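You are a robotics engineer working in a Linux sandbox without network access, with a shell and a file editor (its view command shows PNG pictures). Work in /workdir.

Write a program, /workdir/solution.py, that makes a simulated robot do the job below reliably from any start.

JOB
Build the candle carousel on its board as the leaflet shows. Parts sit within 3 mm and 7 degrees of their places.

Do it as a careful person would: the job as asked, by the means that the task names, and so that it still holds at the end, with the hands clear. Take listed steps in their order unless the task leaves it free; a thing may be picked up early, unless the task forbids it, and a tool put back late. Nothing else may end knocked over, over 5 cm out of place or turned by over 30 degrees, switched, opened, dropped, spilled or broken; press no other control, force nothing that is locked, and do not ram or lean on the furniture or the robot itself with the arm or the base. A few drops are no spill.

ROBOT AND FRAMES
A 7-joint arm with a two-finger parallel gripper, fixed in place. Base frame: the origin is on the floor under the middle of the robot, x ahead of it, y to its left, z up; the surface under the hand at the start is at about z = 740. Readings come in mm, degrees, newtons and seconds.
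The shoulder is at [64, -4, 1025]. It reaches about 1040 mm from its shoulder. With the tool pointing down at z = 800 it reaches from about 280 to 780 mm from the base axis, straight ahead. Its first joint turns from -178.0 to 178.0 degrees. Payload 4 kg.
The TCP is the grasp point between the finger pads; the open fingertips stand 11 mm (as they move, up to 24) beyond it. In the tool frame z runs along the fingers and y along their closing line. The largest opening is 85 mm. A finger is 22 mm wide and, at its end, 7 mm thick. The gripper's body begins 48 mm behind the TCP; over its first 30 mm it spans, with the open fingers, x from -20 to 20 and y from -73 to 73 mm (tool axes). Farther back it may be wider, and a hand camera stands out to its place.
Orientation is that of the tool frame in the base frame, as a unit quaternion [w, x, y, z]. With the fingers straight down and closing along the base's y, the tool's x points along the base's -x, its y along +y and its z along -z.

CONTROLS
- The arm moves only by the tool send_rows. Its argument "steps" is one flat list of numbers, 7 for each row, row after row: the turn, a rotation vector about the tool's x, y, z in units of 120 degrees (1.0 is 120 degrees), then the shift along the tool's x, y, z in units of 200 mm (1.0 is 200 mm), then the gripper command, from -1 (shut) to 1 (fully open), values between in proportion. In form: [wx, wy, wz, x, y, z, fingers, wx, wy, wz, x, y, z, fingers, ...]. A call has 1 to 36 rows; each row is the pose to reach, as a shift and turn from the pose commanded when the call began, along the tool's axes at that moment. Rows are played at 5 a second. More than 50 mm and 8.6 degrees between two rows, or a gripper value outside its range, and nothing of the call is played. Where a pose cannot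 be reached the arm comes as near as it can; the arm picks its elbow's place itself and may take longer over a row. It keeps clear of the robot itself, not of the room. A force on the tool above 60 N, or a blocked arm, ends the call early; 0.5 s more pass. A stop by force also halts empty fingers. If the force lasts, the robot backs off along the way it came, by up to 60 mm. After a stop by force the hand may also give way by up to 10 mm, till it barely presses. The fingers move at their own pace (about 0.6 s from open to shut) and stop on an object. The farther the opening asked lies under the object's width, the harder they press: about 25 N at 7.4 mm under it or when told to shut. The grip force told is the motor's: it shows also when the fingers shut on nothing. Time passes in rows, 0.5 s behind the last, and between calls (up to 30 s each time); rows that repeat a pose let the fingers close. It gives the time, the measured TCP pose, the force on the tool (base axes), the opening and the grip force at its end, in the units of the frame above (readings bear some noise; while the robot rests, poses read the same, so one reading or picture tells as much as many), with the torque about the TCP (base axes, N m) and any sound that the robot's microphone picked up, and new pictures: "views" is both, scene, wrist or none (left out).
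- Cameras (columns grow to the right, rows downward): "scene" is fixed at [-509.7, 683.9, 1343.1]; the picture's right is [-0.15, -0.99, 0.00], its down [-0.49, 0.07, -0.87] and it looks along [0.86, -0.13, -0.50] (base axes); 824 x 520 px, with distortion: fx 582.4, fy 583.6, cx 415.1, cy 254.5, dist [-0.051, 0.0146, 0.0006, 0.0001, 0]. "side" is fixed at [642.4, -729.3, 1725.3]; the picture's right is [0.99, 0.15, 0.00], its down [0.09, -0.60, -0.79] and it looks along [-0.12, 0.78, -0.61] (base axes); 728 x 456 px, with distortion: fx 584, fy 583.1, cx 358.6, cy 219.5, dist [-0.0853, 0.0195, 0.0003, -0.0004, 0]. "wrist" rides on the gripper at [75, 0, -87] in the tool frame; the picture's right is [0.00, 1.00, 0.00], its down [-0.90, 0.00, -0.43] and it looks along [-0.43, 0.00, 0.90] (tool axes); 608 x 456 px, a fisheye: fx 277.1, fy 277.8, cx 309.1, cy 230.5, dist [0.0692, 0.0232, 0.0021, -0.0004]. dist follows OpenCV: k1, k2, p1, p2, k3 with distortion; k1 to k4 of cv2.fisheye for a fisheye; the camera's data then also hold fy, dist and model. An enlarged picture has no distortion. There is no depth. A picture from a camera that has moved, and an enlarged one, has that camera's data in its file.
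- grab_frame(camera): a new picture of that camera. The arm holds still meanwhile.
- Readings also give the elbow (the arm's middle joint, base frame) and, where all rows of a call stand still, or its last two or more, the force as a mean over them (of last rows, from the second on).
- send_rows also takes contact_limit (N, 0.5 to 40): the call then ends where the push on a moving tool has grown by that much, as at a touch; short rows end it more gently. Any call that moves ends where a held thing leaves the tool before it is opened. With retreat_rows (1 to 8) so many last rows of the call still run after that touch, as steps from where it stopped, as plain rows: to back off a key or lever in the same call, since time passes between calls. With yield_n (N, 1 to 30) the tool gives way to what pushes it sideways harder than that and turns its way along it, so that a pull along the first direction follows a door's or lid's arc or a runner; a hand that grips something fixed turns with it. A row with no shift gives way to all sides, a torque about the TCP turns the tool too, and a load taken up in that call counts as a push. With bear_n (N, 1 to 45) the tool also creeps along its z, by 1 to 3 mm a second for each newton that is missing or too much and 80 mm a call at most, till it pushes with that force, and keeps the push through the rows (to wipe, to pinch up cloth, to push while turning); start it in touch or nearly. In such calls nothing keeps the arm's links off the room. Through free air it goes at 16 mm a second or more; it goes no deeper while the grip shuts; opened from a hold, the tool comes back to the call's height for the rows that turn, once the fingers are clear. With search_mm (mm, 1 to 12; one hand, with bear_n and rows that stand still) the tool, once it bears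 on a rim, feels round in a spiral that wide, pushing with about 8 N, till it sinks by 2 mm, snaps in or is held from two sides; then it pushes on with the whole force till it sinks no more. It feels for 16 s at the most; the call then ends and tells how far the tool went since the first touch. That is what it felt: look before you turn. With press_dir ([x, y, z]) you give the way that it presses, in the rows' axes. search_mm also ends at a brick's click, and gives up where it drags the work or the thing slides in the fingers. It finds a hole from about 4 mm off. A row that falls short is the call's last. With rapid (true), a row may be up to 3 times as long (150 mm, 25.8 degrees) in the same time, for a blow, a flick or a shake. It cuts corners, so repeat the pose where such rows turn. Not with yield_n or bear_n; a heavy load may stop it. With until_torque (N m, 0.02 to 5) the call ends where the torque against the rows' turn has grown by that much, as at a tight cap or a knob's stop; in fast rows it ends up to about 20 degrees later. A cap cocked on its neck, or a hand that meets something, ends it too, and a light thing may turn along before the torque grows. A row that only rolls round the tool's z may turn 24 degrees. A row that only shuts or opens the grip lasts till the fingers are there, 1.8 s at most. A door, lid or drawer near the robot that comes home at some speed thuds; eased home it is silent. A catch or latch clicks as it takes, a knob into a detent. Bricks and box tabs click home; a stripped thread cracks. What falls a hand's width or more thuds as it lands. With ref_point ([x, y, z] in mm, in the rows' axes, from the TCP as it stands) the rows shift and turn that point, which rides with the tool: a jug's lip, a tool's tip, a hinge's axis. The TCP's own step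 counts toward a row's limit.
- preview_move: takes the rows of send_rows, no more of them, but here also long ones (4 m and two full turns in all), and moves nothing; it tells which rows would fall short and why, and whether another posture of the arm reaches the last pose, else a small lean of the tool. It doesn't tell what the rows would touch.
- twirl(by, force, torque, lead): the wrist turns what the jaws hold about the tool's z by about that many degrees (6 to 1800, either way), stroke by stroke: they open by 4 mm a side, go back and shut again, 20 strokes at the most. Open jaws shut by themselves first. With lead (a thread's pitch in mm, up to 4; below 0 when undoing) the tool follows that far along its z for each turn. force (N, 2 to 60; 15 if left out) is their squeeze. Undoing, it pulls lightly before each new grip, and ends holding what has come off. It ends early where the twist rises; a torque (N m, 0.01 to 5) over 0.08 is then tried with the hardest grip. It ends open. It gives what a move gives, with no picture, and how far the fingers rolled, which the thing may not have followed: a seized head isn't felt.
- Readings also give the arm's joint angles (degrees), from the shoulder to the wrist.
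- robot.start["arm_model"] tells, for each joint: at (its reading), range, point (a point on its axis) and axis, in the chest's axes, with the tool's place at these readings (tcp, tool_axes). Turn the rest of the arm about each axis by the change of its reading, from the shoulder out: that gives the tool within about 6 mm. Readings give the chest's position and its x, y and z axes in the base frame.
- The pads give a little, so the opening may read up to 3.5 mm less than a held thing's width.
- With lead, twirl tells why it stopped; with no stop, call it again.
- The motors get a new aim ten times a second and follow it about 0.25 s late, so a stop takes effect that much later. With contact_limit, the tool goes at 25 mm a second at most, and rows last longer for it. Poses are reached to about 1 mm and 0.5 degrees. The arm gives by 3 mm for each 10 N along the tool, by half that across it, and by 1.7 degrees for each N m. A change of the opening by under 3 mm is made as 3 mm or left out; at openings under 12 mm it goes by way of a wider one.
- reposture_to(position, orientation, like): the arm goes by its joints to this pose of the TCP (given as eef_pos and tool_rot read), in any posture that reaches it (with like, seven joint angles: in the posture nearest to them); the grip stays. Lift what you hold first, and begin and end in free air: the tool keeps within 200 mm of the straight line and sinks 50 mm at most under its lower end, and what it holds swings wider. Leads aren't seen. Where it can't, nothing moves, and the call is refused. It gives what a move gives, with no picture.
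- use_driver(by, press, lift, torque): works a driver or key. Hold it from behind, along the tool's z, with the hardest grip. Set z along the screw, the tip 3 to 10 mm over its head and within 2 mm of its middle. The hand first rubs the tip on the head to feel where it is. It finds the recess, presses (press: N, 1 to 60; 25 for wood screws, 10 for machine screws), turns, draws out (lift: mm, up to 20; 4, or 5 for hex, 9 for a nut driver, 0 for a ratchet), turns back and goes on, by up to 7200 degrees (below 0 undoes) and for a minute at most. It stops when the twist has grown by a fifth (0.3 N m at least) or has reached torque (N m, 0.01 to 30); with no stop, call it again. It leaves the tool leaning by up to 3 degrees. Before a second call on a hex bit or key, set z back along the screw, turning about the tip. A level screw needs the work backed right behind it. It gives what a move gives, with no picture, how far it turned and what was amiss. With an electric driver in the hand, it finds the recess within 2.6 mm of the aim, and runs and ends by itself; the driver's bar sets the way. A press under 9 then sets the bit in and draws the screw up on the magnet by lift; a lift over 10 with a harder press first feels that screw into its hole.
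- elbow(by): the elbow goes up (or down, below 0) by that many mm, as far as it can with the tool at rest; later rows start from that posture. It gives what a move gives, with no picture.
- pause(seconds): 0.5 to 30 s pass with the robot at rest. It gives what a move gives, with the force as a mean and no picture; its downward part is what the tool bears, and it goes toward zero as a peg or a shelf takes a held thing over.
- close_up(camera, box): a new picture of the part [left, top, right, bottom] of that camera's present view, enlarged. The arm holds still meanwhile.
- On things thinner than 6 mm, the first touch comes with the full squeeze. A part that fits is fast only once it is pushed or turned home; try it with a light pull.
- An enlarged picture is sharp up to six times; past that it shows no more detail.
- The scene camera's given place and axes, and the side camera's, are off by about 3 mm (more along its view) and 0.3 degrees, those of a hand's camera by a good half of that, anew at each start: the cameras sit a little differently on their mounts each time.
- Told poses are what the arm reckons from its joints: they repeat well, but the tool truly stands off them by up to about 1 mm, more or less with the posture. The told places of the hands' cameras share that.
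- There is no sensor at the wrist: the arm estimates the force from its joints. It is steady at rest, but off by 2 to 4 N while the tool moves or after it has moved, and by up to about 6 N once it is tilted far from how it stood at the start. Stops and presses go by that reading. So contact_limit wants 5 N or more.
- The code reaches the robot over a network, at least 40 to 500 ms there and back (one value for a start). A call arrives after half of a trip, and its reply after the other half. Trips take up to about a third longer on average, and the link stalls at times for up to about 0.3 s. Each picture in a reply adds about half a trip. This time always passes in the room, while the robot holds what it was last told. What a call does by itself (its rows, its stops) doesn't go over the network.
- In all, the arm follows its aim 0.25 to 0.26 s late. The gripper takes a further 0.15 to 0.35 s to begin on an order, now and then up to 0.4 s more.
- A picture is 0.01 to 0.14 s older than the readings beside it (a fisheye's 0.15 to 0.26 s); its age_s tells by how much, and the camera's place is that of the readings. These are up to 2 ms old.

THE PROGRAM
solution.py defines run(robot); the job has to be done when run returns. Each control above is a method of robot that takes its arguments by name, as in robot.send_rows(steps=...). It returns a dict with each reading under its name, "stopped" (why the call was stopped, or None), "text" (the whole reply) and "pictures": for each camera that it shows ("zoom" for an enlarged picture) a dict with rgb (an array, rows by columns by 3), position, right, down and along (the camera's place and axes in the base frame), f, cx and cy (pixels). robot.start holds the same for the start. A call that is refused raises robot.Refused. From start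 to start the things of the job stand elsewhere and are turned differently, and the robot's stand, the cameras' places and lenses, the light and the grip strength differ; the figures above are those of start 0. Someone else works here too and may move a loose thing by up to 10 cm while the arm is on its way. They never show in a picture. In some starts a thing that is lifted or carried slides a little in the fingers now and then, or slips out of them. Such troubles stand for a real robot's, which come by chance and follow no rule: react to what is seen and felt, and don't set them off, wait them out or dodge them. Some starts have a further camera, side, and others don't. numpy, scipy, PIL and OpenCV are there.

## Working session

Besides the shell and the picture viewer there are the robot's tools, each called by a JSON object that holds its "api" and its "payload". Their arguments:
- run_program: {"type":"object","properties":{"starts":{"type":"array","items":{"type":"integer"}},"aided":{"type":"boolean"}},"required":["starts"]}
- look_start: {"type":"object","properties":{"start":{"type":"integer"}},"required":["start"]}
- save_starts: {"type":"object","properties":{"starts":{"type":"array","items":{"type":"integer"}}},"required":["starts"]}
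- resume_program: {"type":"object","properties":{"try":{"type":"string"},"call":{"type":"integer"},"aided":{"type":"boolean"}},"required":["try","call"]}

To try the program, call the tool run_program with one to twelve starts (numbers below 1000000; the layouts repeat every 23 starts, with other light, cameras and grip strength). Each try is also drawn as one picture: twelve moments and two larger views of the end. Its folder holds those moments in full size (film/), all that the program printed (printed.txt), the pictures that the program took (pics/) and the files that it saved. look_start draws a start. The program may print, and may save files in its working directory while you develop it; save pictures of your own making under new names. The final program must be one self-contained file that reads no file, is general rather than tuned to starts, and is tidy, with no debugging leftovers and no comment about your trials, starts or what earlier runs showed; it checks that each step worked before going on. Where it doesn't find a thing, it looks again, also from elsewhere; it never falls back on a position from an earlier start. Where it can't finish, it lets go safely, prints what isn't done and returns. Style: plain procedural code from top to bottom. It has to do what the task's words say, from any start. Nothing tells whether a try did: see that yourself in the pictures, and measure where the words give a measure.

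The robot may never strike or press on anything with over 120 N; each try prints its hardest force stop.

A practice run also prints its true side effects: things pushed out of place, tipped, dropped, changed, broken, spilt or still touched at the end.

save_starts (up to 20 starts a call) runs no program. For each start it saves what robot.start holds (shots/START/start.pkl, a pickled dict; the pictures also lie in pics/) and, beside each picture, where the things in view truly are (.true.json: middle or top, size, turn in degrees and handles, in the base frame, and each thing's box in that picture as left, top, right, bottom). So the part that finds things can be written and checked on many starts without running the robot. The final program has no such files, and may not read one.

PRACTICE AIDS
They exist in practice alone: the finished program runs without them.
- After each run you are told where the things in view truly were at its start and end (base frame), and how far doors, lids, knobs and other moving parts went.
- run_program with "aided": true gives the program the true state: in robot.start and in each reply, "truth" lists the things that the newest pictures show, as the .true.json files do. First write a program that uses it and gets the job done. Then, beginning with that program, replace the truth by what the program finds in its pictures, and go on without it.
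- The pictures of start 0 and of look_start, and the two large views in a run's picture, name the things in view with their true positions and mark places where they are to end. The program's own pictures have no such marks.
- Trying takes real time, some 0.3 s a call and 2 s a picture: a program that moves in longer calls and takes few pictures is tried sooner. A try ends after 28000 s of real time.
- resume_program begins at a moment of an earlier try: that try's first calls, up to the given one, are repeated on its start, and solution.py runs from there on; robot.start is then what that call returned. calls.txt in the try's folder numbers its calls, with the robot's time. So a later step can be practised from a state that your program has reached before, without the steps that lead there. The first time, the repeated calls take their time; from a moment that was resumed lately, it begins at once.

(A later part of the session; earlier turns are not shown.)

```bash
cd /workdir; cat src/g_look.py
```

```text
# ---------------------------------------------------------------- looking

def wide_view(reply=None):
    reply = reply or S["robot"].grab_frame(camera="wrist")
    return make_view(reply["pictures"]["wrist"], S["tool"], S["reading"]["opening"])


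def close_view(points, margin=10):
    """An enlarged picture of the part of the hand camera's view that holds the points."""
    pixels = project(dict(S["lens"], told=S["tool"] @ S["eye"]), points)
    size = S["lens"]["size"]
    low, high = np.clip(pixels.min(0), 0, size), np.clip(pixels.max(0), 0, size)
    half = int(np.clip((high - low).max() * 0.54 + margin, 45, 200))
    middle = np.clip((low + high) / 2, half + 1, size - half - 1).astype(int)
    reply = S["robot"].close_up(camera="wrist", box=[int(v) for v in (*(middle - half), *(middle + half))])
    return make_view(reply["pictures"]["zoom"], S["tool"], S["reading"]["opening"])


def around(point, radius):
    return lambda points: np.linalg.norm((points - point)[:, :2], axis=1) < radius


def on_table(points):
    x, y, _ = on_board(points).T
    return (np.abs(x - 20) < 500) & (y > -205) & (y < 340)


def sight_base(view):
    """A rough pose of the base, from a view with the hand above the table."""
    level = S["table"] - TABLE_TOP + BOARD_TOP
    found = detect(S["kinds"]["base"], [view], [], [(around(S["tool"][:3, 3], 420), level)], lambda points: level - 30)
    return found[0]["T"] if found and found[0]["score"] > 0.6 else None


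def align_readings(views):
    """Finds the camera's told place on the tool, and by how much the tool's readings stand off the camera's."""
    A = np.vstack([np.c_[v["tool"][:3, :3], np.eye(3, 2)] for v in views])
    x = np.linalg.lstsq(A, np.concatenate([v["told"][:3, 3] - v["tool"][:3, 3] for v in views]), rcond=None)[0]
    turns = Rotation.from_matrix([v["tool"][:3, :3].T @ v["told"][:3, :3] for v in views])
    S["eye"], S["offset"] = pose(turns.mean().as_matrix(), x[:3]), np.r_[x[3:], 0]
    S["aim"], S["tool"] = moved(S["aim"], S["offset"]), moved(S["tool"], S["offset"])
    log("eye", x)  # DBG


def find_base():
    """Finds the base, and with it the board and the true place of the hand camera."""
    home, kind = S["aim"], S["kinds"]["base"]
    if not raise_elbow():
        turn_shoulder_back(moved(home, max(0, S["table"] + 380 - home[2, 3]) * UP))
    T = sight_base(S["lens"])
    for swivel, roll in ((0, 150), (-25, 0), (25, 0), (-50, 0), (50, 0)):
        if T is None:
            tool = turn("z", swivel) @ home @ turn("z", roll)
            play(paced(sweep(S["aim"], tool), 45) + [tool] * 2)
            T = sight_base(wide_view())
    if T is None:
        raise Trouble("the base was not found")
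    top = np.r_[T[:2, 3], S["table"] - TABLE_TOP]
    outward, views = heading(top - S["arm"]["shoulder"]), []
    for roll, tilt in ((150, 0), (90, 20), (0, 0), (-90, 20)):
        tool = shift(*top) @ turn("z", outward + roll) @ turn("y", -tilt) @ turn("x", 180) @ shift(-15, 0, -185)
        play(paced(sweep(S["aim"], tool), 45) + [tool] * 3)
        views.append(close_view(apply(T, kind["shape"]["corners"]), 14))
    align_readings(views + [S["lens"]])
    T = fit(kind, shift(*top) @ turn("z", heading(T[:3, 0])), views, (), 9, (9, 9, 9, 0.1, 0.1, 5), 1.0)[0]
    T = turned_to_marks(kind, T, views)
    base = dict(kind=kind, T=T if T[:3, 1] @ (top - S["arm"]["shoulder"]) > 0 else T @ turn("z", 180), seat=None)
    share = calibrate(base, views)
    log("base", base["T"][:3, 3], heading(base["T"][:3, 0]), share, S["mount"][:3, 3], np.degrees(rotvec(S["mount"][:3, :3])))  # DBG
    keep("base", views, [base])  # DBG
    if share < 0.3:
        raise Trouble("the base could not be measured")
    S["base"], S["board"], S["things"] = base, base["T"], [base, dict(kind=S["kinds"]["racks"], T=base["T"], seat=None)]
    board = apply(base["T"], np.vstack([circle(r, BOARD_TOP) for r in (112, 125)]))
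    pixels = [project(v, board[in_sight(v, board)]).astype(int) for v in views]
    grey = np.median(np.vstack([v["levels"][0][p[:, 1], p[:, 0]] for v, p in zip(views, pixels)]), axis=0)
    S["grey"] = np.float32(180 * np.clip(grey / grey.mean(), 0.92, 1.08))


def find_leaflet(views):
    """Points on the leaflet, which leans away from its lower edge on the table behind the board."""
    grid = np.stack(np.meshgrid(np.arange(-650, 450, 5.0), np.arange(175, 400, 5.0), [TABLE_TOP]), -1)[:, :, 0]
    points = apply(S["board"], grid.reshape(-1, 3))
    votes = np.zeros(len(points))
    for view in views:
        seen = np.flatnonzero(in_sight(view, points))
        seen = seen[~behind_things(view, points[seen], loose())]
        paper = read_map(view, METAL, project(view, points[seen])) * read_map(view, WHITE, project(view, points[seen]))
        votes[seen] += np.where(paper > 0.35, 1, -read_map(view, BLUE, project(view, points[seen])))
    paper = cv2.morphologyEx(np.uint8(votes > 0).reshape(grid.shape[:2]), cv2.MORPH_CLOSE, np.ones((7, 7)))
    paper = cv2.morphologyEx(paper, cv2.MORPH_OPEN, np.ones((6, 12)))
    edge = grid[paper.argmax(0), np.arange(paper.shape[1])][paper.any(0)]
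    return apply(S["board"], (edge[:, None] + np.outer(np.arange(0, 285, 6), [0, 0.42, 1])).reshape(-1, 3))


def in_racks(kind):
    """Poses at which a part may stand in its rack."""
    B = S["board"]
    return {"post": [B @ shift(x, 116, -9) for x in (170, 235, 300)],
            "vane": [B @ shift(-125.7 - 46 * k, 35, -1.5) @ turn("z", 90) @ turn("y", 2) for k in range(6)]}.get(kind["name"], [])


def lacking(kind):
    return kind["number"] - sum(t["kind"] is kind for t in S["things"])


def doubt(thing, views):
    """What speaks against a sighting: it hangs in the air, shows in one view alone or has failed a close look."""
    kind, points = thing["kind"], cloud_of(thing)
    afloat = min((points[:, 2] - ground(points)).min(), obstacles(S["things"]).query(points)[0].min()) > 15
    afloat |= not on_table(middle_of(thing))
    alone = len(best_views(views, middle_of(thing))) < 2
    return 0.25 * afloat + 0.12 * alone + 0.08 * sum(t["kind"] is kind and gap(kind, t["T"], thing["T"]) < 15 for t in S["struck"])


def add_found(kind, views, allowed, any_way, guesses=(), least=0.55, on_top=False):
    """Looks in the views for parts of a kind that are not known yet; with on_top, also on what is built."""
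    if lacking(kind):
        B = S["board"]
        top = max([0] + [on_board(cloud_of(t))[:, 2].max() for t in S["things"] if t["seat"] and on_top])
        areas = [(allowed, B[2, 3] + BOARD_TOP)] + [(around(B[:3, 3], 130), B[2, 3] + z) for z in np.arange(10, top, 40)]
        found = detect(kind, views, S["things"], areas, ground, guesses, any_way)
        found = sorted((dict(t, score=t["score"] - doubt(t, views)) for t in found), key=lambda t: -t["score"])
        found = [t for t in found if t["score"] > least]
        log("found", kind["name"], any_way, [(on_board(middle_of(t)).round(), round(t["score"], 2)) for t in found])  # DBG
        S["things"] += found[:lacking(kind)]


def add_fallen_in(views):
    """Looks for the lost parts in the seats that they may have fallen into."""
    for ghost in ghosts():
        kind, near = ghost["kind"], best_views(views, middle_of(ghost))
        if lacking(kind) and near:
            found = judged(kind, ghost["T"], near, S["things"], 8.0)
            log("in seat?", kind["name"], found["score"], gap(kind, found["T"], ghost["T"]))  # DBG
            if found["score"] > 0.55 and not any(doubles(found, other, near) for other in loose()):
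                S["things"].append(found)


def survey():
    """Looks over the whole work place, from other places than the last time, and lists the loose parts."""
    B, views, rows = S["board"], [], ((-90, 150), (-135, 200), (-40, 110))[S["surveys"] % 3]
    S["surveys"] += 1
    S["things"] = [t for t in others(*[t for t in loose() if t["score"] < 0.7])]
    places = [(x, rows[0]) for x in (390, 210, 30, -150, -330)] + [(x, rows[1]) for x in (-330, -150, 30, 210, 390)]
    for x, y in places + [(280, rows[1] + 90)]:
        point = apply(B, [x, y, BOARD_TOP])
        try:
            travel(viewpoint(point[None], 330, lean=17.0 * (y > 0), least=B[2, 3] + 175), views="wrist")
            views.append(wide_view(S["reading"]))
        except Trouble as trouble:
            print("No view of one part of the table:", trouble)
    kinds = [k for k in S["kinds"].values() if "holds" in k]
    add_fallen_in(views)
    for kind in kinds:
        add_found(kind, views, on_table, False, in_racks(kind), 0.66)
    for kind in kinds:
        add_found(kind, views, on_table, True, least=0.45, on_top=True)
    S["room"] = find_leaflet(views)
    keep("survey", views, S["things"])  # DBG


def search_near(kind, point):
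    """Looks for a missing part round the place where it was last, also in its seat and on what is built."""
    points, views = np.array([[*point[:2], ground(point)]]), []
    built = [cloud_of(t) for t in built_in() + ghosts()]
    points = np.vstack([points] + [cloud for cloud in built if around(point, 60)(cloud).any()])
    for _ in range(3):
        travel(viewpoint(points, 290, [camera(v)[:3, 3] for v in views], lean=25.0), views="wrist")
        views.append(wide_view(S["reading"]))
    add_fallen_in(views)
    keep_track(views)
    add_found(kind, views, around(point, 300), True, on_top=True)
    keep("search", views, S["things"])  # DBG
    if lacking(kind):
        survey()


def lose(thing):
    """Strikes a part off the list and notes where to look for it."""
    S["things"] = others(thing)
    S["lost"].append((thing["kind"], middle_of(thing)))


def keep_track(views):
    """Follows the loose parts that the views show in other places than before."""
    for thing in loose():
        near, known = best_views(views, middle_of(thing)), S["things"]
        if near and filled(thing["kind"], thing["T"], near, others(thing)) < 0.3:
            S["things"] = others(thing)
            add_found(thing["kind"], views, around(middle_of(thing), 160), True, [thing["T"]], 0.66)
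            log("not in its place", thing["kind"]["name"], on_board(middle_of(thing)), len(S["things"]) - len(known))  # DBG
            if len(S["things"]) < len(known):
                S["things"] = known


def rivals(thing, views):
    """Poses that a part's pose is easily mistaken for."""
    kind, T = thing["kind"], thing["T"]
    about = shift(*kind["weight"])
    rolls = {"vane": range(40, 360, 40), "beam": [90], "tree": [], "spindle": []}.get(kind["name"], [180])
    found = [T @ about @ turn("x", a) @ inverse(about) for a in rolls]
    if kind["name"] == "tealight":
        top = apply(T, [0, 0, 18])
        sights = [unit(camera(v)[:3, 3] - top) for v in views]
        ups = [2 * (T[:3, 2] @ d) * d - T[:3, 2] for d in sights] + [UP]
        found += [pose(swing(UP, up), top - 18 * up) for up in ups]
    return found


def with_peg(kind, T, views, things):
    """A vane looks the same upside down but for its peg: gives the one of the two poses in which that shows."""
    def evidence(T):
        peg = apply(T, block(-4, 4, -2, 2, -14, -14))
        total = 12.0 * any(apart(T, A)[0] < 8 and T[2, 2] > 0.9 for A in in_racks(kind))
        total -= 8.0 * np.clip((ground(peg) - peg[:, 2]).max() - 2.5, 0, 3)
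        for view in views:
            rows = seen_outline(kind, T, view, things, 300)
            rows = rows[rows[:, 2] < -3]
            if len(rows):
                offset, trust, size = find_edges(view, T, rows, 1.5)[2:]
                total += np.sum((np.abs(offset) < np.hypot(1.5 * size, 0.5)) * np.clip(trust / 0.3, 0, 1) - 0.4)
        log("   peg", total)  # DBG
        return total
    return max(T, T @ shift(0, 0, 11.9) @ turn("x", 180), key=evidence)


def inspect(thing):
    """Measures a loose part from two sides. Gives the close views; raises where it is not there."""
    kind, points = thing["kind"], cloud_of(thing)
    close, wide = [], []
    for count in range(3):
        eyes = [camera(v)[:3, 3] for v in close]
        travel(viewpoint(points, 160 + kind["shape"]["radius"], eyes, thing, 17.0), views="wrist")
        wide.append(wide_view(S["reading"]))
        close.append(close_view(points, 22))
        if count == 0:
            continue
        best = judged(kind, thing["T"], close, others(thing), 8.0)
        for T in rivals(best if best["score"] > 0.3 else thing, close) if best["score"] < 0.85 else []:
            best = max(best, judged(kind, T, close, others(thing), 8.0), key=lambda t: t["score"])
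        best["T"], share = fit(kind, best["T"], close, others(thing), 2.0)
        if kind["name"] == "vane":
            best["T"], share = fit(kind, with_peg(kind, best["T"], close, others(thing)), close, others(thing), 1.5)
        log("inspect", kind["name"], on_board(middle_of(best)), "tilt", angle(best["T"][:3, 2], UP), "score", best["score"], share, "moved", gap(kind, thing["T"], best["T"]))  # DBG
        keep("inspect", close, others(thing) + [best])  # DBG
        if best["score"] > 0.72 or best["score"] < 0.3:
            break
    if best["score"] > 0.55:
        thing.update(T=best["T"], score=best["score"])
        for twin in loose(kind):
            if twin is not thing and doubles(twin, thing, close):
                log("TWIN", kind["name"])  # DBG
                lose(twin)
        known, S["held"] = S["held"], thing
        keep_track(wide)
        S["held"] = known
        return close
    lose(thing)
    S["struck"].append(thing)
    keep_track(wide)
    add_found(kind, wide, around(middle_of(thing), 160), True)
    keep("lost", wide, S["things"])  # DBG
    raise Trouble(f"the {kind['name']} is not where it was seen")


def hand_empty():
    return S["reading"]["opening"] < 2.0 or S["reading"]["grasp_force"] < 2.0


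def check_hold():
    if hand_empty():
        raise Trouble(f"the {S['held']['kind']['name']} has slipped out of the fingers")


def measure_held():
    """Measures how the part sits in the fingers, where it may have slid down or turned between the
    pads. False where it doesn't look as it should; a part that the hand hides is taken to sit as gripped."""
    check_hold()
    kind = S["held"]["kind"]
    view = close_view(apply(S["tool"] @ S["grip"], kind["cloud"]), 14)
    if "squeeze" in kind:
        edges = kind["shape"]["edges"].copy()
        edges[:, 1] *= min(1.0, (S["reading"]["opening"] + 0.2) / S["hold"])
        kind = dict(kind, shape=dict(kind["shape"], edges=edges))
    level = turn("y", np.degrees(np.arctan2(S["tool"][2, 0], -S["tool"][2, 2])))
    own, before = dict(view, told=level @ S["eye"], tool=level), level @ S["grip"]
    pads = shift(0, 0, tip_reach(S["hold"]) - 6)
    slides = [shift(x, 0, z) @ level for x, z in ((0, 0), (0, 0), (0, 6), (5, 2), (-5, 2), (0, 12))]
    slides += [level @ pads @ turn("y", a) @ inverse(pads) for a in (-10, 10, -22, 22, -40, 40)]
    best, shown = (0.0, before), len(seen_outline(kind, before, own, (), 160)) + 1
    if shown < 20:
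        return True
    for k, slide in enumerate(slides):
        swings = 1.5 if kind["shape"]["radius"] > 50 else 0.3
        reach, give = {0: (3.0, (0.15, 1, 1.5, swings, swings, swings)),
                       1: (7.0, (0.6, 1, 2.5, 2 * swings, 3, 2 * swings))}.get(k, (4.0, (0.6, 1, 2.5, 1, 3, 1)))
        T, share = fit(kind, slide @ S["grip"], [own], (), reach, give, 0.05, about=(level @ pads)[:3, 3])
        T, share = fit(kind, T, [own], (), 1.0, (0.4, 0.4, 0.8, 1, 1.5, 1), 0.05, about=(level @ pads)[:3, 3])
        share *= min(1.0, len(seen_outline(kind, T, own, (), 160)) / shown + 0.3)
        score = share * min(filled(kind, T, [own]) / 0.7, 1) - (k > 0) * (0.07 + apart(T, before)[1] / 400)
        best = max(best, (score, T, k), key=lambda b: b[0])
        if best[0] > 0.72:
            break
    log("held", kind["name"], "score", best[0], best[2:], "tip moved", best[1][:3, 3] - before[:3, 3], np.degrees(rotvec(best[1][:3, :3] @ before[:3, :3].T)))  # DBG
    keep("held", [view], [dict(kind=kind, T=view["told"] @ inverse(S["eye"]) @ inverse(level) @ best[1], score=best[0])])  # DBG
    sure = best[0] > (0.4 if np.dot(apart(best[1], before), (1, 1)) < 5 else 0.5)
    if sure:
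        S["grip"] = inverse(level) @ best[1]
    return sure
```

```bash
cd /workdir; sed -n 1,300p src/h_act.py
```

```text
# ---------------------------------------------------------------- the seats

def list_seats():
    """The places of the parts in the leaflet's order, each relative to the part that carries it.
    pins: the seats whose parts can't be taken out while this one is filled."""
    seats = []

    def add(name, on, T, pins=()):
        seats.append(dict(kind=S["kinds"][name], on=on, T=T, pins=[on, *pins], thing=None, goes=0, trims=0))
        return seats[-1]
    for x, y in ((50, 50), (-50, 50), (-50, -50), (50, -50)):
        add("tealight", None, shift(x, y, -6))
    turntable = add("turntable", None, shift(0, 0, -10) @ turn("z", 30))
    for a in (0, 120, 240):
        add("tree", turntable, turn("z", a) @ shift(30.8, 0, 17))
    beam = add("beam", None, shift(0, 0, 115), [add("post", None, shift(x, 0, -13)) for x in (66, -66)])
    hub = add("hub", add("spindle", beam, shift(0, 0, -97), [turntable]), shift(0, 0, 148))
    for a in (0, 180, 60, 240, 120, 300):
        add("vane", hub, turn("z", a) @ shift(21, 0, 16))
    return seats


def drawn_at(seat):
    """The part's pose as the leaflet shows it."""
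    return (drawn_at(seat["on"]) if seat["on"] else S["base"]["T"]) @ seat["T"]


def carrier(seat):
    return seat["on"]["thing"] if seat["on"] else S["base"]


def goal_of(seat):
    """The part's pose on its carrier as that really stands."""
    if carrier(seat) is None:
        return drawn_at(seat)
    T = carrier(seat)["T"] @ seat["T"]
    if seat["kind"]["name"] == "hub":
        T = alike(S["kinds"]["spindle"], T, drawn_at(seat))
    return T


def alike(kind, T, wanted):
    """Of the poses that look the same as T, the one nearest to the wanted."""
    if not kind["count"]:
        return T @ turn("z", heading((inverse(T) @ wanted)[:3, 0]))
    return min(T @ likenesses(kind), key=lambda A: apart(A, wanted)[1])


def riders_of(thing):
    return [seat["thing"] for seat in S["seats"] if seat["thing"] and carrier(seat) is thing]


def stand_at(thing, T):
    """Notes a new pose of a built-in part, and of all that it carries."""
    for rider in riders_of(thing):
        stand_at(rider, T @ inverse(thing["T"]) @ rider["T"])
    thing["T"] = T


def built_in(*but):
    return [t for t in others(*but) if t["seat"] or t is S["held"]]


def measure_turn(thing, views, but):
    """Fits how the turntable or the hub is turned, going by its holes and by the parts that stand in them."""
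    kind, T = thing["kind"], thing["T"]
    seats = [s for s in S["seats"] if carrier(s) is thing and s is not but]
    riders = [s for s in seats if s["thing"]]
    cover = built_in(thing, *[s["thing"] for s in riders])
    whole = dict(shape=mounted(kind["shape"], [(s["kind"]["shape"], s["T"]) for s in riders]))

    def turned(T):
        return fit(whole, T, views, cover, 4.0, (0.2, 0.2, 0.1, 0.1, 0.1, 5), 0.2, 700, about=T[:3, 3])
    T, share = turned(T if riders else turned_to_marks(kind, T, views, cover))
    if riders and (share < 0.4 or (len(views) > 2 and but is None)):
        span = 180 if len(views) > 1 else 24
        best = max((turned(T @ turn("z", a)) for a in range(-span, span + 1, 12)), key=lambda result: result[1])
        log("   scanned", share, best[1], heading((inverse(T) @ best[0])[:3, 0]))  # DBG
        T, share = best if best[1] > share + 0.06 else (T, share)
    log("   turn share", share, "by", heading((inverse(thing["T"]) @ T)[:3, 0]))  # DBG
    degrees = heading((inverse(thing["T"]) @ T)[:3, 0])
    if share > (0.3 if abs(degrees) < 1.5 else 0.5):
        stand_at(thing, thing["T"] @ turn("z", degrees))


def measure_built(thing, views, but=None):
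    """Fits a part that carries others, since it may have turned or shifted; the part in the seat
    named last is not relied on. Gives the share of the outline that fits."""
    kind, before = thing["kind"], thing["T"]
    give = np.array({"base": (1, 1, 0.3, 0.01, 0.01, 1), "spindle": (1, 1, 0.3, 0.6, 0.6, 0.1),
                     "beam": (1, 1, 0.3, 0.1, 0.1, 1)}.get(kind["name"], (1, 1, 0.2, 0.5, 0.5, 0.01)))
    T, share = fit(kind, before, views, built_in(thing), 3.0, give, 0.1, 260)
    if share < 0.55:
        T, share = max((T, share), fit(kind, before, views, built_in(thing), 10.0, give * [5, 5, 1, 1, 1, 3], 0.1, 260),
                       key=lambda result: result[1])
    if kind["count"] > 2 and share > 0.25:
        stand_at(thing, T)
        measure_turn(thing, views, but)
        T, share = fit(kind, thing["T"], views, built_in(thing), 1.5, give, 0.1, 400)
    log("built", kind["name"], "share", share, "moved", T[:3, 3] - before[:3, 3], np.degrees(rotvec(T[:3, :3] @ before[:3, :3].T)), "yaw", heading((inverse(S["board"]) @ T)[:3, 0]), "at", on_board(T[:3, 3]), "tilt", angle(T[:3, 2], UP))  # DBG
    keep("built", views, built_in(thing) + [dict(kind=kind, T=T, score=share)])  # DBG
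    stand_at(thing, T if share > 0.4 else before)
    return share


def stands_in(seat, T, depth=3.0):
    """Whether a part at this pose is in the seat, no higher over its place than depth. What the posts carry may lean."""
    kind = seat["kind"]
    goal, point = alike(kind, goal_of(seat), T), kind["shape"]["middle"] * (kind["name"] != "vane")
    off, sway = apply(T, point) - apply(goal, point), 12 if kind["name"] in ("beam", "spindle", "hub") else 4
    log("   stands", off, "tilt", angle(T[:3, 2], goal[:3, 2]))  # DBG
    return np.hypot(*off[:2]) < sway and -3 < off[2] < depth and angle(T[:3, 2], goal[:3, 2]) < 6.5


def seen_seated(seat, views):
    """Fits the part in its seat. Gives its pose, and a word for what the views show:
    right, wrong, gone or unclear."""
    kind, thing = seat["kind"], seat["thing"]
    if seat["on"] and seat["on"]["kind"]["count"] > 2:
        measure_built(carrier(seat), views, seat)
    if kind["count"] > 2:
        measure_built(thing, views, seat)
    T, share = fit(kind, thing["T"], views, others(thing), 4.0, (2, 2, 2, 4, 4, 4), 0.4)
    painted = filled(kind, T, views, others(thing))
    log("seated", kind["name"], "share", share, "painted", painted, "yaw", heading((inverse(drawn_at(seat)) @ T)[:3, 0]))  # DBG
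    keep("seated", views, others(thing) + [dict(kind=kind, T=T, score=share)])  # DBG
    if share * min(painted / 0.7, 1) > 0.5:
        return T, "right" if stands_in(seat, T) else "wrong"
    return T, "gone" if painted < 0.3 or (painted < 0.55 and share < 0.45) else "unclear"


def check_seat(seat, views):
    """Looks at a part in its seat, from more sides while in doubt; frees the seat where it is not in."""
    thing, kind, close = seat["thing"], seat["kind"], views * (len(views) == 1)
    points = cloud_of(thing)
    T, word = seen_seated(seat, views)
    if any(s["thing"] and any(pinned is seat for pinned in s["pins"]) for s in S["seats"]):
        return True
    while word != "right" and len(close) < 3:
        travel(viewpoint(points, 160 + kind["shape"]["radius"], [camera(v)[:3, 3] for v in close], thing, 40.0))
        close.append(close_view(points, 16))
        T, word = seen_seated(seat, close)
    if word == "unclear":
        found = max((judged(kind, A, close, others(thing), 10.0) for A in [T] + rivals(thing, close)), key=lambda t: t["score"])
        if found["score"] > 0.7 and gap(kind, found["T"], thing["T"]) > 8:
            T, word = found["T"], "wrong"
    if word in ("wrong", "gone"):
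        seat["thing"] = None
        thing.update(seat=None, T=T, score=0.6)
    if word == "gone":
        lose(thing)
    return seat["thing"] is not None


# ---------------------------------------------------------------- taking and setting down

HOME = 2.0  # a part that stands no higher than this over its place is in


def let_go(width):
    """Opens the fingers and draws them back."""
    thing = S["held"]
    if thing:
        thing["T"], S["held"] = S["tool"] @ S["grip"], None
    set_fingers(width, 3)
    move(S["aim"] @ shift(0, 0, -BACK), 10, rest=2)


def grasp(thing, plan, views):
    """Shuts the fingers on the part as planned, after a last look. Gives the part's pose in the tool's frame."""
    kind, width = thing["kind"], plan["width"]
    held_at = inverse(thing["T"]) @ plan["tool"]
    log("plan", kind["name"], plan["cost"], plan["parts"], "spare", plan["spare"], "tilts", angle(plan["tool"][:3, 2], -UP), angle(plan["place"][:3, 2], -UP), "tcp in part", plan["G"][:3, 3])  # DBG
    S["width"] = width + plan["spare"]
    S["shunned"].append(plan["tool"])
    thing["misses"] += 1
    travel(plan["tool"] @ shift(0, 0, -BACK))
    view = close_view(cloud_of(thing), 14)
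    painted = filled(kind, thing["T"], [view], others(thing))
    T, share = fit(kind, thing["T"], views + [view], others(thing), 2.5)
    T, share = fit(kind, T, [view], others(thing), 1.5, (0.5, 0.5, 0.3, 0.3, 0.3, 0.5), 0.1)
    log("last look", kind["name"], "painted", painted, "share", share, "moved", gap(kind, thing["T"], T))  # DBG
    keep("last", [view], others(thing) + [dict(kind=kind, T=T, score=share)])  # DBG
    if share < 0.4 or (painted < 0.5 and share < 0.7):
        raise Trouble(f"the {kind['name']} is not seen where it was")
    stand_at(thing, T)
    start, there = S["aim"], T @ held_at
    move(aim_for(there @ shift(0, 0, 8 - BACK)), 8, rest=1)
    if not move(aim_for(there), 5, rest=1, contact_limit=10) and apart(S["tool"], there)[0] > 2.0:
        move(start, 8)
        raise Trouble(f"the hand met something at the {kind['name']}")
    set_fingers(width - kind.get("squeeze", width), 3)
    if hand_empty() or not -4.0 < S["reading"]["opening"] - width < 3.0:
        let_go(width + plan["spare"] + 4)
        raise Trouble(f"the fingers missed the {kind['name']}")
    S["shunned"].pop()
    thing["misses"] = 0
    return moved(inverse(plan["G"]), (inverse(S["tool"]) @ there)[:3, 3] * [1, 0, 1])


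def pick(thing, plan, views):
    """Takes the part as planned and lifts it clear."""
    S["grip"] = grasp(thing, plan, views)
    S["held"], S["hold"], S["came from"], thing["kind"]["lifted"] = thing, plan["width"], thing["T"], True
    if not move(moved(S["aim"], 30 * UP), 6, rest=2):
        check_hold()
        raise Trouble(f"the {thing['kind']['name']} could not be lifted")
    measure_held()


def drag(thing):
    """Draws a part that the fingers can't get round a little way toward open ground."""
    plan, thing["misses"] = plan_drag(thing), 0
    if plan is None:
        raise Trouble(f"the hand can't get at the {thing['kind']['name']}")
    T, way = plan
    log("drag", thing["kind"]["name"], on_board(T[:3, 3]), way @ S["board"][:3, :3], "tilt", angle(T[:3, 2], -UP))  # DBG
    S["width"] = 0.0
    travel(moved(T, 20 * UP))
    move(aim_for(moved(T, 5 * UP)), 5, rest=1)
    move(moved(S["aim"], -8 * UP), 1.5, rest=1, contact_limit=6)
    move(moved(S["aim"], (S["tool"][2, 3] - S["aim"][2, 3] - 1.5) * UP), 2, rest=1)
    move(moved(S["aim"], way), 3, rest=1, contact_limit=20)
    move(moved(S["aim"], 22 * UP), 5, rest=1)
    S["unsure"] |= bool(np.hypot(*on_board(cloud_of(thing))[:, :2].T).min() < 90)
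    thing["T"] = moved(thing["T"], 0.6 * way)


def place_for(targets, rise):
    """The best of the targets for the part as it is held: the part's pose and the spare opening."""
    poses, extra = spread_out(S["held"]["kind"], targets)
    near, grip = obstacles(others(S["held"]), *[T[:3, 3] for T, _ in targets]), dict(G=inverse(S["grip"]), width=S["hold"])
    stand = best_stand(S["held"]["kind"], grip, poses, extra, near, rise, PLACE_TILT + 8)
    return stand and (poses[stand[1]], stand[2])


def tool_with(T, height=0.0):
    """The tool pose that puts the held part so high over the pose T."""
    return moved(T, height * UP) @ inverse(S["grip"])


def height_over(T):
    return (S["tool"] @ S["grip"])[2, 3] - T[2, 3]


def line_up(T, heights):
    """Goes down in steps, each of which trims the held part's place over the pose T."""
    for k, height in enumerate(heights):
        tool = tool_with(T, height)
        move(between(moved(S["aim"], (tool - S["tool"])[2, 3] * UP), aim_for(tool), 0.6 if k else 1.0), 4, rest=2)
        log("   lined up", (S["tool"] @ S["grip"])[:2, 3] - T[:2, 3])  # DBG


def lower(T, height, speed, limit):
    """Goes straight down till the held part stands that high over T or meets something."""
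    free = move(moved(S["aim"], (height - height_over(T)) * UP), speed, rest=1, contact_limit=limit)
    check_hold()
    return free


def lay_down(targets):
    """Lays the held part down at one of the targets."""
    place = place_for(targets, 30.0) if targets else None
    if not place:
        return False
    T, spare = place
    travel(tool_with(T, 25))
    measure_held()
    line_up(T, [20])
    if not (lower(T, 5, 4, 9.0) and lower(T, -0.5, 1.5, 6.0)) and height_over(T) > 4:
        S["blocked"].append(apply(T, S["held"]["kind"]["cloud"]))
        move(moved(S["aim"], 30 * UP), 8, rest=1)
        raise Trouble(f"something lies where the {S['held']['kind']['name']} was to be laid")
    log("laid", S["held"]["kind"]["name"], height_over(T))  # DBG
    let_go(S["hold"] + spare)
    return True


def lookout(hover, thing):
    """The tool pose near hover from which the camera sees the thing best, past the hand and the part in it."""
    points = cloud_of(thing)
    points = points[points[:, 2] > points[:, 2].max() - 55]
    points = points[::len(points) // 150 + 1]
    near, load = obstacles(others(S["held"]), hover[:3, 3]), present_load()
    least = min(room_at(hover, load, near) - 1, 8.0)

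    def shown(T):
        view = dict(S["lens"], told=T @ S["eye"], tool=T, opening=S["hold"])
        return in_sight(view, points, [dict(S["held"], T=T @ S["grip"])]).mean()
    if shown(hover) > 0.32:
        return hover
    asides = [moved(hover, 42 * turn("z", a)[:3, 0] + 8 * UP) for a in range(0, 360, 30)]
    asides = [T for T in asides if ease(T) > 0 and all(room_at(between(hover, T, s), load, near) > least for s in (0.4, 0.7, 1))]
    log("   lookout", shown(hover), [round(shown(T), 2) for T in asides])  # DBG
    return max([hover] + asides, key=lambda T: shown(T) + 0.12 * (T is hover))


def hover_over(seat):
```

```bash
cd /workdir; sed -n 300,600p src/h_act.py; cat dev/t_vane.py | head -40; cat dev/state.py
```

```text
def hover_over(seat):
    """Brings the held part over its seat and measures both. Gives the part's goal and the spare opening."""
    kind = seat["kind"]
    height = kind["sink"] + {"tree": 36.0, "vane": 24.0}.get(kind["name"], 15.0)
    for _ in range(4):
        place = place_for([(goal_of(seat), 0.0)], height)
        if not place:
            raise Trouble(f"no room to set the {kind['name']} in as it is held")
        planned, spare = place
        hover, grip = tool_with(planned, height), S["grip"]
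        aside = lookout(hover, carrier(seat))
        travel(aside)
        check_hold()
        S["held"]["T"] = S["tool"] @ S["grip"]
        if measure_built(carrier(seat), [close_view(cloud_of(carrier(seat)), 16)]) < 0.4:
            S["unsure"] = True
        if aside is not hover:
            move(hover, 12, rest=2)
        if not measure_held():
            travel(moved(hover, 50 * UP + 50 * unit((hover[:3, 3] - S["board"][:3, 3] + 1) * [1, 1, 0])))
            if not measure_held():
                raise Trouble(f"the {kind['name']} sits badly in the fingers")
            continue
        goal = alike(kind, goal_of(seat), planned)
        if gap(kind, goal, planned) < 8 and gap(kind, grip, S["grip"]) < 12:
            return alike(kind, goal, S["tool"] @ S["grip"]), spare
    raise Trouble(f"the {kind['name']} could not be lined up with its seat")


def press_in(seat, goal, aside, limit):
    """Lowers the held part into its seat, so far aside of it (along and across the hand).
    Gives how far it stays short, and lifts it again where it isn't home."""
    sink, across = seat["kind"]["sink"], unit(S["tool"][:3, 1] * [1, 1, 0])
    goal = moved(goal, aside[0] * np.cross(across, UP) + aside[1] * across)
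    line_up(goal, [sink + 10, sink + 6, sink + 3])
    if sink < 50 or (lower(goal, sink - 8, 1.5, limit) and lower(goal, 30, 5, limit)):
        lower(goal, -2, 1.5, limit)
    short = height_over(goal)
    log("insert", seat["kind"]["name"], aside, "height", height_over(goal), "force", S["reading"]["wrist_force"], "side", ((S["tool"] @ S["grip"])[:2, 3] - goal[:2, 3]))  # DBG
    if short > HOME:
        move(moved(S["aim"], (sink + 15 - short) * UP), 5, rest=2)
    return short


def insert(seat):
    """Sets the held part into its seat, lets go of it and checks it."""
    thing, kind = S["held"], seat["kind"]
    short, grips = np.inf, []
    for aside in ((0, 0), (0, 0), (0, 0), (1.5, 0), (-1.5, 0), (0, 1.5), (0, -1.5)):
        goal, spare = hover_over(seat)
        grips.append(S["grip"])
        if len(grips) > 2 and angle(grips[0][:3, 2], S["grip"][:3, 2]) > 8:
            raise Trouble(f"the {kind['name']} has turned in the fingers")
        short = press_in(seat, goal, aside, 15.0 if short < 0.3 * kind["sink"] else 8.0)
        if short <= HOME:
            break
    else:
        raise Trouble(f"the {kind['name']} does not go into its seat")
    let_go(S["hold"] + spare)
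    thing["seat"], seat["thing"] = seat, thing
    thing["T"] = alike(kind, goal_of(seat), drawn_at(seat))
    points = np.vstack([cloud_of(t) for t in [thing] + [carrier(seat)] * (kind["name"] in ("tree", "vane"))])
    if not check_seat(seat, [close_view(points, 16)]):
        S["unsure"] = True
        raise Trouble(f"the {kind['name']} does not sit right")
    S["unsure"] |= all(s["thing"] for s in S["seats"])


def off_true(seat):
    """By what turn about its axis and by what shift the turntable or the hub would come to the leaflet's pose."""
    T = seat["thing"]["T"]
    wanted = alike(seat["kind"], drawn_at(seat), T)
    return wrap(heading(wanted[:3, 0]) - heading(T[:3, 0])), (wanted[:3, 3] - T[:3, 3]) * [1, 1, 0]


def crooked():
    """The seats of the turntable and, once all vanes balance it, the hub, where these need setting straight."""
    done = all(s["thing"] for s in S["seats"])
    return [s for s in S["seats"] if s["thing"] and s["kind"]["count"] > 2 and s["trims"] < 7
            and (done or s["kind"]["name"] == "turntable")
            and (abs(off_true(s)[0]) > {"hub": 2.0}.get(s["kind"]["name"], 3.5) or np.linalg.norm(off_true(s)[1]) > 2.0)]


def straighten(seat):
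    """Turns and shifts the turntable or the hub to the leaflet's pose, holding it or a part that stands in it."""
    thing, views = seat["thing"], []
    for _ in range(2):
        travel(viewpoint(cloud_of(thing), 220, [camera(v)[:3, 3] for v in views], thing, 25.0))
        views.append(close_view(cloud_of(thing), 30))
    measure_built(thing, views)
    if not any(s is seat for s in crooked()):
        return
    (degrees, by), centre = off_true(seat), thing["T"][:3, 3]
    log("straighten", thing["kind"]["name"], degrees, by)  # DBG
    upright = pose(turn("z", degrees)[:3, :3] @ swing(thing["T"][:3, 2], UP))
    steps = [shift(*(centre + share * by)) @ between(np.eye(4), upright, min(share, 1)) @ shift(*-centre)
             for share in (*np.linspace(0, 1, 9), 1.25, 1)]
    near = obstacles(others(thing, *riders_of(thing)), centre)
    for handle in [thing] + riders_of(thing):
        plan = plan_move(handle, [(handle["T"], 0.0)], others(handle))
        if plan and all(ease(D @ plan["tool"]) > 0 and room_at(D @ plan["tool"], load_of(plan["width"], spare=plan["spare"]), near) > 2
                        for D in steps):
            grasp(handle, plan, views)
            play(paced([D @ S["aim"] for D in steps], 2.0, 3.0) + [steps[-1] @ S["aim"]] * 2, contact_limit=15)
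            let_go(plan["width"] + plan["spare"])
            stand_at(thing, steps[-1] @ thing["T"])
            S["unsure"] = True
            return
    seat["trims"] += 3
    raise Trouble(f"no grip to set the {thing['kind']['name']} straight")


def free_seats(kind):
    return [seat for seat in S["seats"] if seat["kind"] is kind and not seat["thing"]]


def goals_for(kind):
    """The goals (pose, cost) of the free seats for a kind of part; the first comes cheapest."""
    return [(goal_of(seat), 2.0 * (k > 0)) for k, seat in enumerate(free_seats(kind))]


def shift_part(thing, views):
    """Lays a part down elsewhere, where it is out of the way and can be taken for its seat."""
    for targets in ways_on(thing) if can_take(thing, others(thing)) else []:
        plan = plan_move(thing, targets, others(thing))
        if plan:
            pick(thing, plan, views)
            if not lay_down(targets):
                raise Trouble(f"no room to lay the {thing['kind']['name']} down")
            return True
    return False


def make_room(thing):
    """Clears away a neighbour of a part that the hand can't get at, or else draws the part itself aside."""
    near = sorted((cKDTree(cloud_of(t)).query(middle_of(thing))[0], k, t) for k, t in enumerate(loose()) if t is not thing)
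    near = [t for distance, _, t in near if distance < 130] * (not can_take(thing, others(thing)))
    near = [t for t in near if can_take(thing, others(thing, t))] or near * can_take(thing, others(thing, *near))
    if not any(shift_part(t, inspect(t)) for t in near):
        drag(thing)


def work_on(seat):
    """One step toward filling a seat: finding a part, clearing the way, turning the part or setting it in.
    Parts near the base come first, since the carousel grows over them; awkward ones are put off."""
    kind = seat["kind"]
    if not loose(kind):
        seat["goes"] += 4
        survey()
        return
    thing = min(loose(kind), key=lambda t: (t["tries"] // 4, bool(in_the_way(kind, t["T"], t)), t["score"] < 0.55,
                                            not t["tries"], kind["name"] == "tree" and t["T"][2, 2] > 0.7,
                                            np.linalg.norm(on_board(middle_of(t))[:2])))
    thing["tries"] += 1
    cover = in_the_way(kind, thing["T"], thing) + in_the_way(kind, goal_of(seat), thing)
    if cover and shift_part(cover[0], inspect(cover[0])):
        return
    views = inspect(thing)
    for home in free_seats(kind):
        if stands_in(home, thing["T"], HOME):
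            home["thing"], S["unsure"] = thing, True
            thing.update(seat=home, T=alike(kind, thing["T"], drawn_at(home)))
            log("FELL IN", kind["name"])  # DBG
            return
    if thing["misses"] > 1 and thing["T"][2, 2] < 0.97:
        drag(thing)
        return
    goals = [(T, cost + 30.0 * bool(cost and in_the_way(kind, T, thing))) for T, cost in goals_for(kind)]
    plan = plan_move(thing, goals, others(thing), kind["sink"] + 15.0)
    if plan:
        pick(thing, plan, views)
        insert(free_seats(kind)[plan["target"]])
    elif not shift_part(thing, views):
        if any(t["tries"] < 4 for t in loose(kind) if t is not thing):
            thing["tries"] += 4
        else:
            make_room(thing)


def recover():
    """After trouble: notes a lost part, or lays down the one that is still held."""
    thing = S["held"]
    thing["T"] = S["tool"] @ S["grip"]
    if hand_empty():
        S["held"], S["unsure"] = None, True
        lose(thing)
        set_fingers(40)
        return
    places = free_places(thing) + [(S["came from"], 2.0)]
    places += [(T, cost + 8.0) for T, cost in free_places(thing, [pose(thing["T"][:3, :3])])]
    if not any(lay_down([(moved(T, height * UP), cost) for T, cost in places]) for height in (0, 5, 12)):
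        raise Trouble(f"no place to lay the {thing['kind']['name']} down")


def give_up_hold():
    """Lowers what is held till it rests on something, and lets go."""
    move(moved(S["aim"], (TABLE_TOP + S["board"][2, 3] - S["tool"][2, 3]) * UP), 4, contact_limit=6)
    let_go(S["hold"] + 8)
    S["unsure"] = True


def review():
    """Looks at all that is built from three sides and frees the seats whose parts are not in."""
    S["reviews"] += 1
    S["unsure"] = S["reviews"] < 3
    built = [seat for seat in S["seats"] if seat["thing"]]
    points, views = np.vstack([cloud_of(S["base"])] + [cloud_of(seat["thing"]) for seat in built]), []
    for _ in range(3 * bool(built)):
        travel(viewpoint(points, 200 + 0.7 * np.ptp(points[:, 2]), [camera(v)[:3, 3] for v in views], lean=45.0))
        views.append(close_view(points))
    for thing in [S["base"]] * bool(built) + [seat["thing"] for seat in built if seat["kind"]["count"] > 2]:
        measure_built(thing, views)
    for seat in reversed(built):
        check_seat(seat, views)
    S["unsure"], S["reviews"] = False, 0


def build():
    """Fills the seats in their order. Stops at a seat that takes too many goes."""
    failures = 0
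    for _ in range(400):
        seat = next((s for s in S["seats"] if not s["thing"]), None)
        try:
            if S["held"]:
                recover() if failures < 3 or hand_empty() else give_up_hold()
            elif S["lost"]:
                kind, point = S["lost"].pop()
                if lacking(kind):
                    search_near(kind, point)
            elif S["unsure"]:
                review()
            elif crooked():
                seat = crooked()[0]
                seat["trims"] += 1
                straighten(seat)
            elif seat is None or seat["goes"] >= 24:
                return
            else:
                seat["goes"] += 1
                log("=== seat", seat["kind"]["name"], "go", seat["goes"], "t", S["reading"]["time"], "cpu", time.process_time())  # DBG
                work_on(seat)
        except (Trouble, S["robot"].Refused, ValueError) as trouble:
            if isinstance(trouble, ValueError): log(traceback.format_exc())  # DBG
            print(f"At {S['reading']['time']:.0f} s: {trouble}.")
            log("TROUBLE", trouble)  # DBG
            S["troubles"] = S.get("troubles", 0) + 1  # DBG
            if S["troubles"] >= MOST_TROUBLES: return  # DBG
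        failures = failures + 1 if S["held"] else 0


def prepare(robot):
    S.clear()
    S.update(robot=robot, mount=np.eye(4), grey=np.float32([180] * 3), width=85.0, held=None, table=740.0,
             offset=np.zeros(3), room=np.zeros((0, 3)), lost=[], struck=[], blocked=[], shunned=[], surveys=0, reviews=0, unsure=False)
    take_reading(robot.start)
    S["aim"], S["lens"] = S["tool"], wide_view(robot.start)
    S["eye"] = inverse(S["tool"]) @ S["lens"]["told"]
    corners = np.array([(x * BOARD[0], y * BOARD[1], BOARD_TOP) for x, y in ((1, 1), (-1, 1), (-1, -1), (1, -1))])
    S["rim"] = np.vstack([line_points(a, b, 4.0) for a, b in zip(corners, np.roll(corners, 1, axis=0))])
    learn_arm()
    describe_kit()
    S["seats"] = list_seats()


def withdraw():
    """Leaves the hand empty and well above the work."""
    if S["held"]:
        give_up_hold()
    travel(viewpoint(S["board"][None, :3, 3], 450, least=S["board"][2, 3] + 300))


def run(robot):
    prepare(robot)
    try:
        find_base()
        survey()
        if any(lacking(seat["kind"]) for seat in S["seats"]):
            survey()
        build()
        withdraw()
    except (Trouble, robot.Refused) as trouble:
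        print(f"Stopped: {trouble}.")
    missing = [seat["kind"]["name"] for seat in S["seats"] if not seat["thing"]]
    print("Not done: " + ", ".join(missing) if missing else "The carousel is built.")
exec(open('/workdir/dev/state.py').read())
import time
def log(*a): pass
def setup(run,i):
    D=restore(run,i); allt=S['things']; thing=allt[-1]
    S['things']=[t for t in allt if t['seated'] or t['name'] in('base','racks')]; reseat(); S['things']=allt
    return thing
if sys.argv[0].endswith('t_vane.py'):
  for arg in sys.argv[1:]:
    run,i=arg.split(':'); thing=setup(run,i); k=thing['kind']; t0=time.time()
    print(arg,'up',thing['T'][2,:3],'x dir on board',(inverse(S['board'])@thing['T'])[:3,0],'can_take',can_take(thing,others(thing)),'alone',can_take(thing,[S['base']]))
  for r in k['rests']:
    print('rest up',r[2,:3],'tilt',round(angle(r[:3,2],UP)),'usual',min(angle(r[2,:3],u) for u in k['ups'])<15, 'weight h',round(-apply(r,k['shape']['corners']-k['weight'])[:,2].min(),1))
exec(open('/workdir/dev/show.py').read().split("if __name__")[0])
for f in ('e_arm','f_plan','g_look','h_act'): exec(compile(open(f'/workdir/src/{f}.py').read(),f,'exec'))
exec(open('/workdir/dev/why.py').read())
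def keep(*a): pass
def restore(run,i):
    D=load(run,i)
    corners = np.array([(x * BOARD[0], y * BOARD[1], BOARD_TOP) for x, y in ((1, 1), (-1, 1), (-1, -1), (1, -1))])
    S.update(board=D['base'],room=D['room'],arm=D['arm'],eye=D['eye'],aim=D['aim'],tool=D['aim'],grip=D['grip'],held=None,things=D['things'],width=40.,reading=dict(opening=40.),lost=[],struck=[],blocked=[],shunned=[],surveys=0,unsure=False,
      rim=np.vstack([line_points(a, b, 4.0) for a, b in zip(corners, np.roll(corners, 1, axis=0))]))
    S['base']=next((t for t in D['things'] if t['name']=='base'),None); S['seats']=list_seats()
    return D
def reseat(tol=12):
    """assigns the restored seated things to seats (by nearest pose)"""
    for t in S['things']:
        if t['name']=='base' : t['seat']=None
    for seat in S['seats']:
        if carrier(seat) is None: continue
        g=goal_of(seat); c=[t for t in S['things'] if t['kind'] is seat['kind'] and t['seat'] is None and np.linalg.norm(t['T'][:3,3]-g[:3,3])<tol]
        if c: seat['thing']=c[0]; c[0]['seat']=seat
```

```bash
cd /workdir; cat dev/why.py; dev/lg2 017_start20 | tail -60; ls runs/017_start20/keep | tail -30
```

```text
def why(thing,things=None):
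    kind=thing['kind']; gs=grips_of(kind); starts=spread_out(kind,taken_as(thing))[0]
    cloud=obstacles(things or others(thing),middle_of(thing)).data
    T=np.concatenate([starts@g['G'] for g in gs]); W=np.repeat([g['width'] for g in gs],len(starts))
    tilt=np.degrees(np.arccos(np.clip(-T[:,2,2],-1,1))); m=tilt<PICK_TILT; T,W,tilt=T[m],W[m],tilt[m]
    e=np.min([ease(A) for A in (T,T@shift(0,0,-BACK),moved(T,30*UP))],0)
    g=np.zeros(len(T))
    for w in set(W): g[W==w]=ground_gap(T[W==w],swept_boxes(w,5,BACK))
    ok=np.flatnonzero((e>0)&(g>.8))
    h=np.array([hand_gap(T[k],swept_boxes(W[k],5,BACK),cloud) for k in ok[::len(ok)//300+1]])
    c=cloud_of(thing)
    print(kind['name'],'at',on_board(middle_of(thing)),'r',round(np.linalg.norm((middle_of(thing)-S['arm']['shoulder'])[:2])),'up',thing['T'][2,:3].round(2),'low',round((c[:,2]-ground(c)).min(),1),'n',len(T),'ease ok',(e>0).sum(),'max',e.max().round(),'ground ok',(g>.8).sum(),'both',len(ok),'hand max',h.max(initial=-99).round(1),(h>.8).sum(),'of',len(h))
    if len(ok) and (h>.8).sum()<len(h)*.1:
        from collections import Counter
        C=Counter(); srcs=[(t['kind']['name']+str(on_board(middle_of(t))[:2].round()),cloud_of(t)) for t in others(thing)]+[('room',S['room']),('rim',apply(S['base']['T'],S['rim']))]
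        for k in ok[::len(ok)//100+1]:
            C[tuple(n for n,c in srcs if hand_gap(T[k],swept_boxes(W[k],5,BACK),c)<.8)]+=1
        print('      ',C.most_common(5))
=== seat spindle go 10 t 768.8 cpu 137.11
inspect spindle [396.57 277.65 -16.81] tilt 83.82 score 0.86 0.85 moved 0.59 #94
 stands [476.97 -83.28 -122.05] tilt 83.82
TROUBLE the hand can't get at the spindle
=== seat spindle go 11 t 781.6 cpu 139.51
inspect spindle [396.67 277.65 -17.05] tilt 83.73 score 0.84 0.85 moved 0.36 #95
 stands [477.03 -83.34 -122.28] tilt 83.73
TROUBLE the hand can't get at the spindle
=== seat spindle go 12 t 794.4 cpu 141.93
inspect spindle [396.52 277.58 -16.94] tilt 83.61 score 0.8 0.86 moved 0.27 #96
 stands [476.89 -83.28 -122.17] tilt 83.61
TROUBLE the hand can't get at the spindle
=== seat spindle go 13 t 807.2 cpu 144.34
inspect spindle [396.64 277.63 -17.12] tilt 83.35 score 0.86 0.88 moved 0.51 #97
 stands [477.01 -83.33 -122.36] tilt 83.35
TROUBLE the hand can't get at the spindle
=== seat spindle go 14 t 820.0 cpu 146.61
inspect spindle [396.44 277.87 -16.8 ] tilt 83.99 score 0.85 0.89 moved 1.11 #98
 stands [477.03 -83.03 -122.04] tilt 83.99
TROUBLE the hand can't get at the spindle
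=== seat spindle go 15 t 832.6 cpu 149.29
inspect spindle [396.72 277.55 -17.08] tilt 83.67 score 0.74 0.86 moved 0.75 #99
 stands [477. -83.45 -122.32] tilt 83.67
TROUBLE the hand can't get at the spindle
=== seat spindle go 16 t 845.8 cpu 151.76
inspect spindle [396.48 277.62 -17.26] tilt 83.31 score 0.85 0.88 moved 0.74 #100
 stands [476.88 -83.23 -122.49] tilt 83.31
TROUBLE the hand can't get at the spindle
=== seat spindle go 17 t 858.6 cpu 154.03
inspect spindle [396.77 277.9 -16.95] tilt 83.89 score 0.86 0.87 moved 1.14 #101
 stands [477.28 -83.23 -122.18] tilt 83.89
TROUBLE the hand can't get at the spindle
=== seat spindle go 18 t 871.2 cpu 156.41
inspect spindle [396.57 278.04 -17.33] tilt 83.58 score 0.86 0.87 moved 0.86 #102
 stands [477.24 -82.99 -122.57] tilt 83.58
TROUBLE the hand can't get at the spindle
=== seat spindle go 19 t 884.6 cpu 158.64
inspect spindle [396.62 277.69 -17.03] tilt 83.71 score 0.86 0.85 moved 0.62 #103
 stands [477.03 -83.28 -122.27] tilt 83.71
TROUBLE the hand can't get at the spindle
=== seat spindle go 20 t 897.3 cpu 161.03
inspect spindle [396.52 277.56 -17.14] tilt 83.5 score 0.87 0.88 moved 0.45 #104
 stands [476.87 -83.3 -122.37] tilt 83.5
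TROUBLE the hand can't get at the spindle
=== seat spindle go 21 t 910.1 cpu 163.82
inspect spindle [396.56 277.67 -17.03] tilt 83.55 score 0.86 0.86 moved 0.21 #105
 stands [476.97 -83.25 -122.26] tilt 83.55
TROUBLE the hand can't get at the spindle
=== seat spindle go 22 t 923.2 cpu 166.6
inspect spindle [396.54 277.66 -17.12] tilt 83.28 score 0.89 0.89 moved 0.42 #106
 stands [476.96 -83.25 -122.36] tilt 83.28
TROUBLE the hand can't get at the spindle
=== seat spindle go 23 t 936.5 cpu 169.89
inspect spindle [396.64 277.6 -17.01] tilt 83.63 score 0.84 0.86 moved 0.59 #107
 stands [476.97 -83.36 -122.24] tilt 83.63
TROUBLE the hand can't get at the spindle
=== seat spindle go 24 t 950.2 cpu 173.11
inspect spindle [396.59 277.59 -16.95] tilt 83.42 score 0.88 0.87 moved 0.31 #108
 stands [476.94 -83.33 -122.18] tilt 83.42
TROUBLE the hand can't get at the spindle
079_held.pkl
080_built.pkl
081_held.pkl
082_seated.pkl
083_inspect.pkl
084_lost.pkl
085_search.pkl
086_inspect.pkl
087_inspect.pkl
088_inspect.pkl
089_inspect.pkl
090_inspect.pkl
091_inspect.pkl
092_inspect.pkl
093_inspect.pkl
094_inspect.pkl
095_inspect.pkl
096_inspect.pkl
097_inspect.pkl
098_inspect.pkl
099_inspect.pkl
100_inspect.pkl
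101_inspect.pkl
102_inspect.pkl
103_inspect.pkl
104_inspect.pkl
105_inspect.pkl
106_inspect.pkl
107_inspect.pkl
108_inspect.pkl
```

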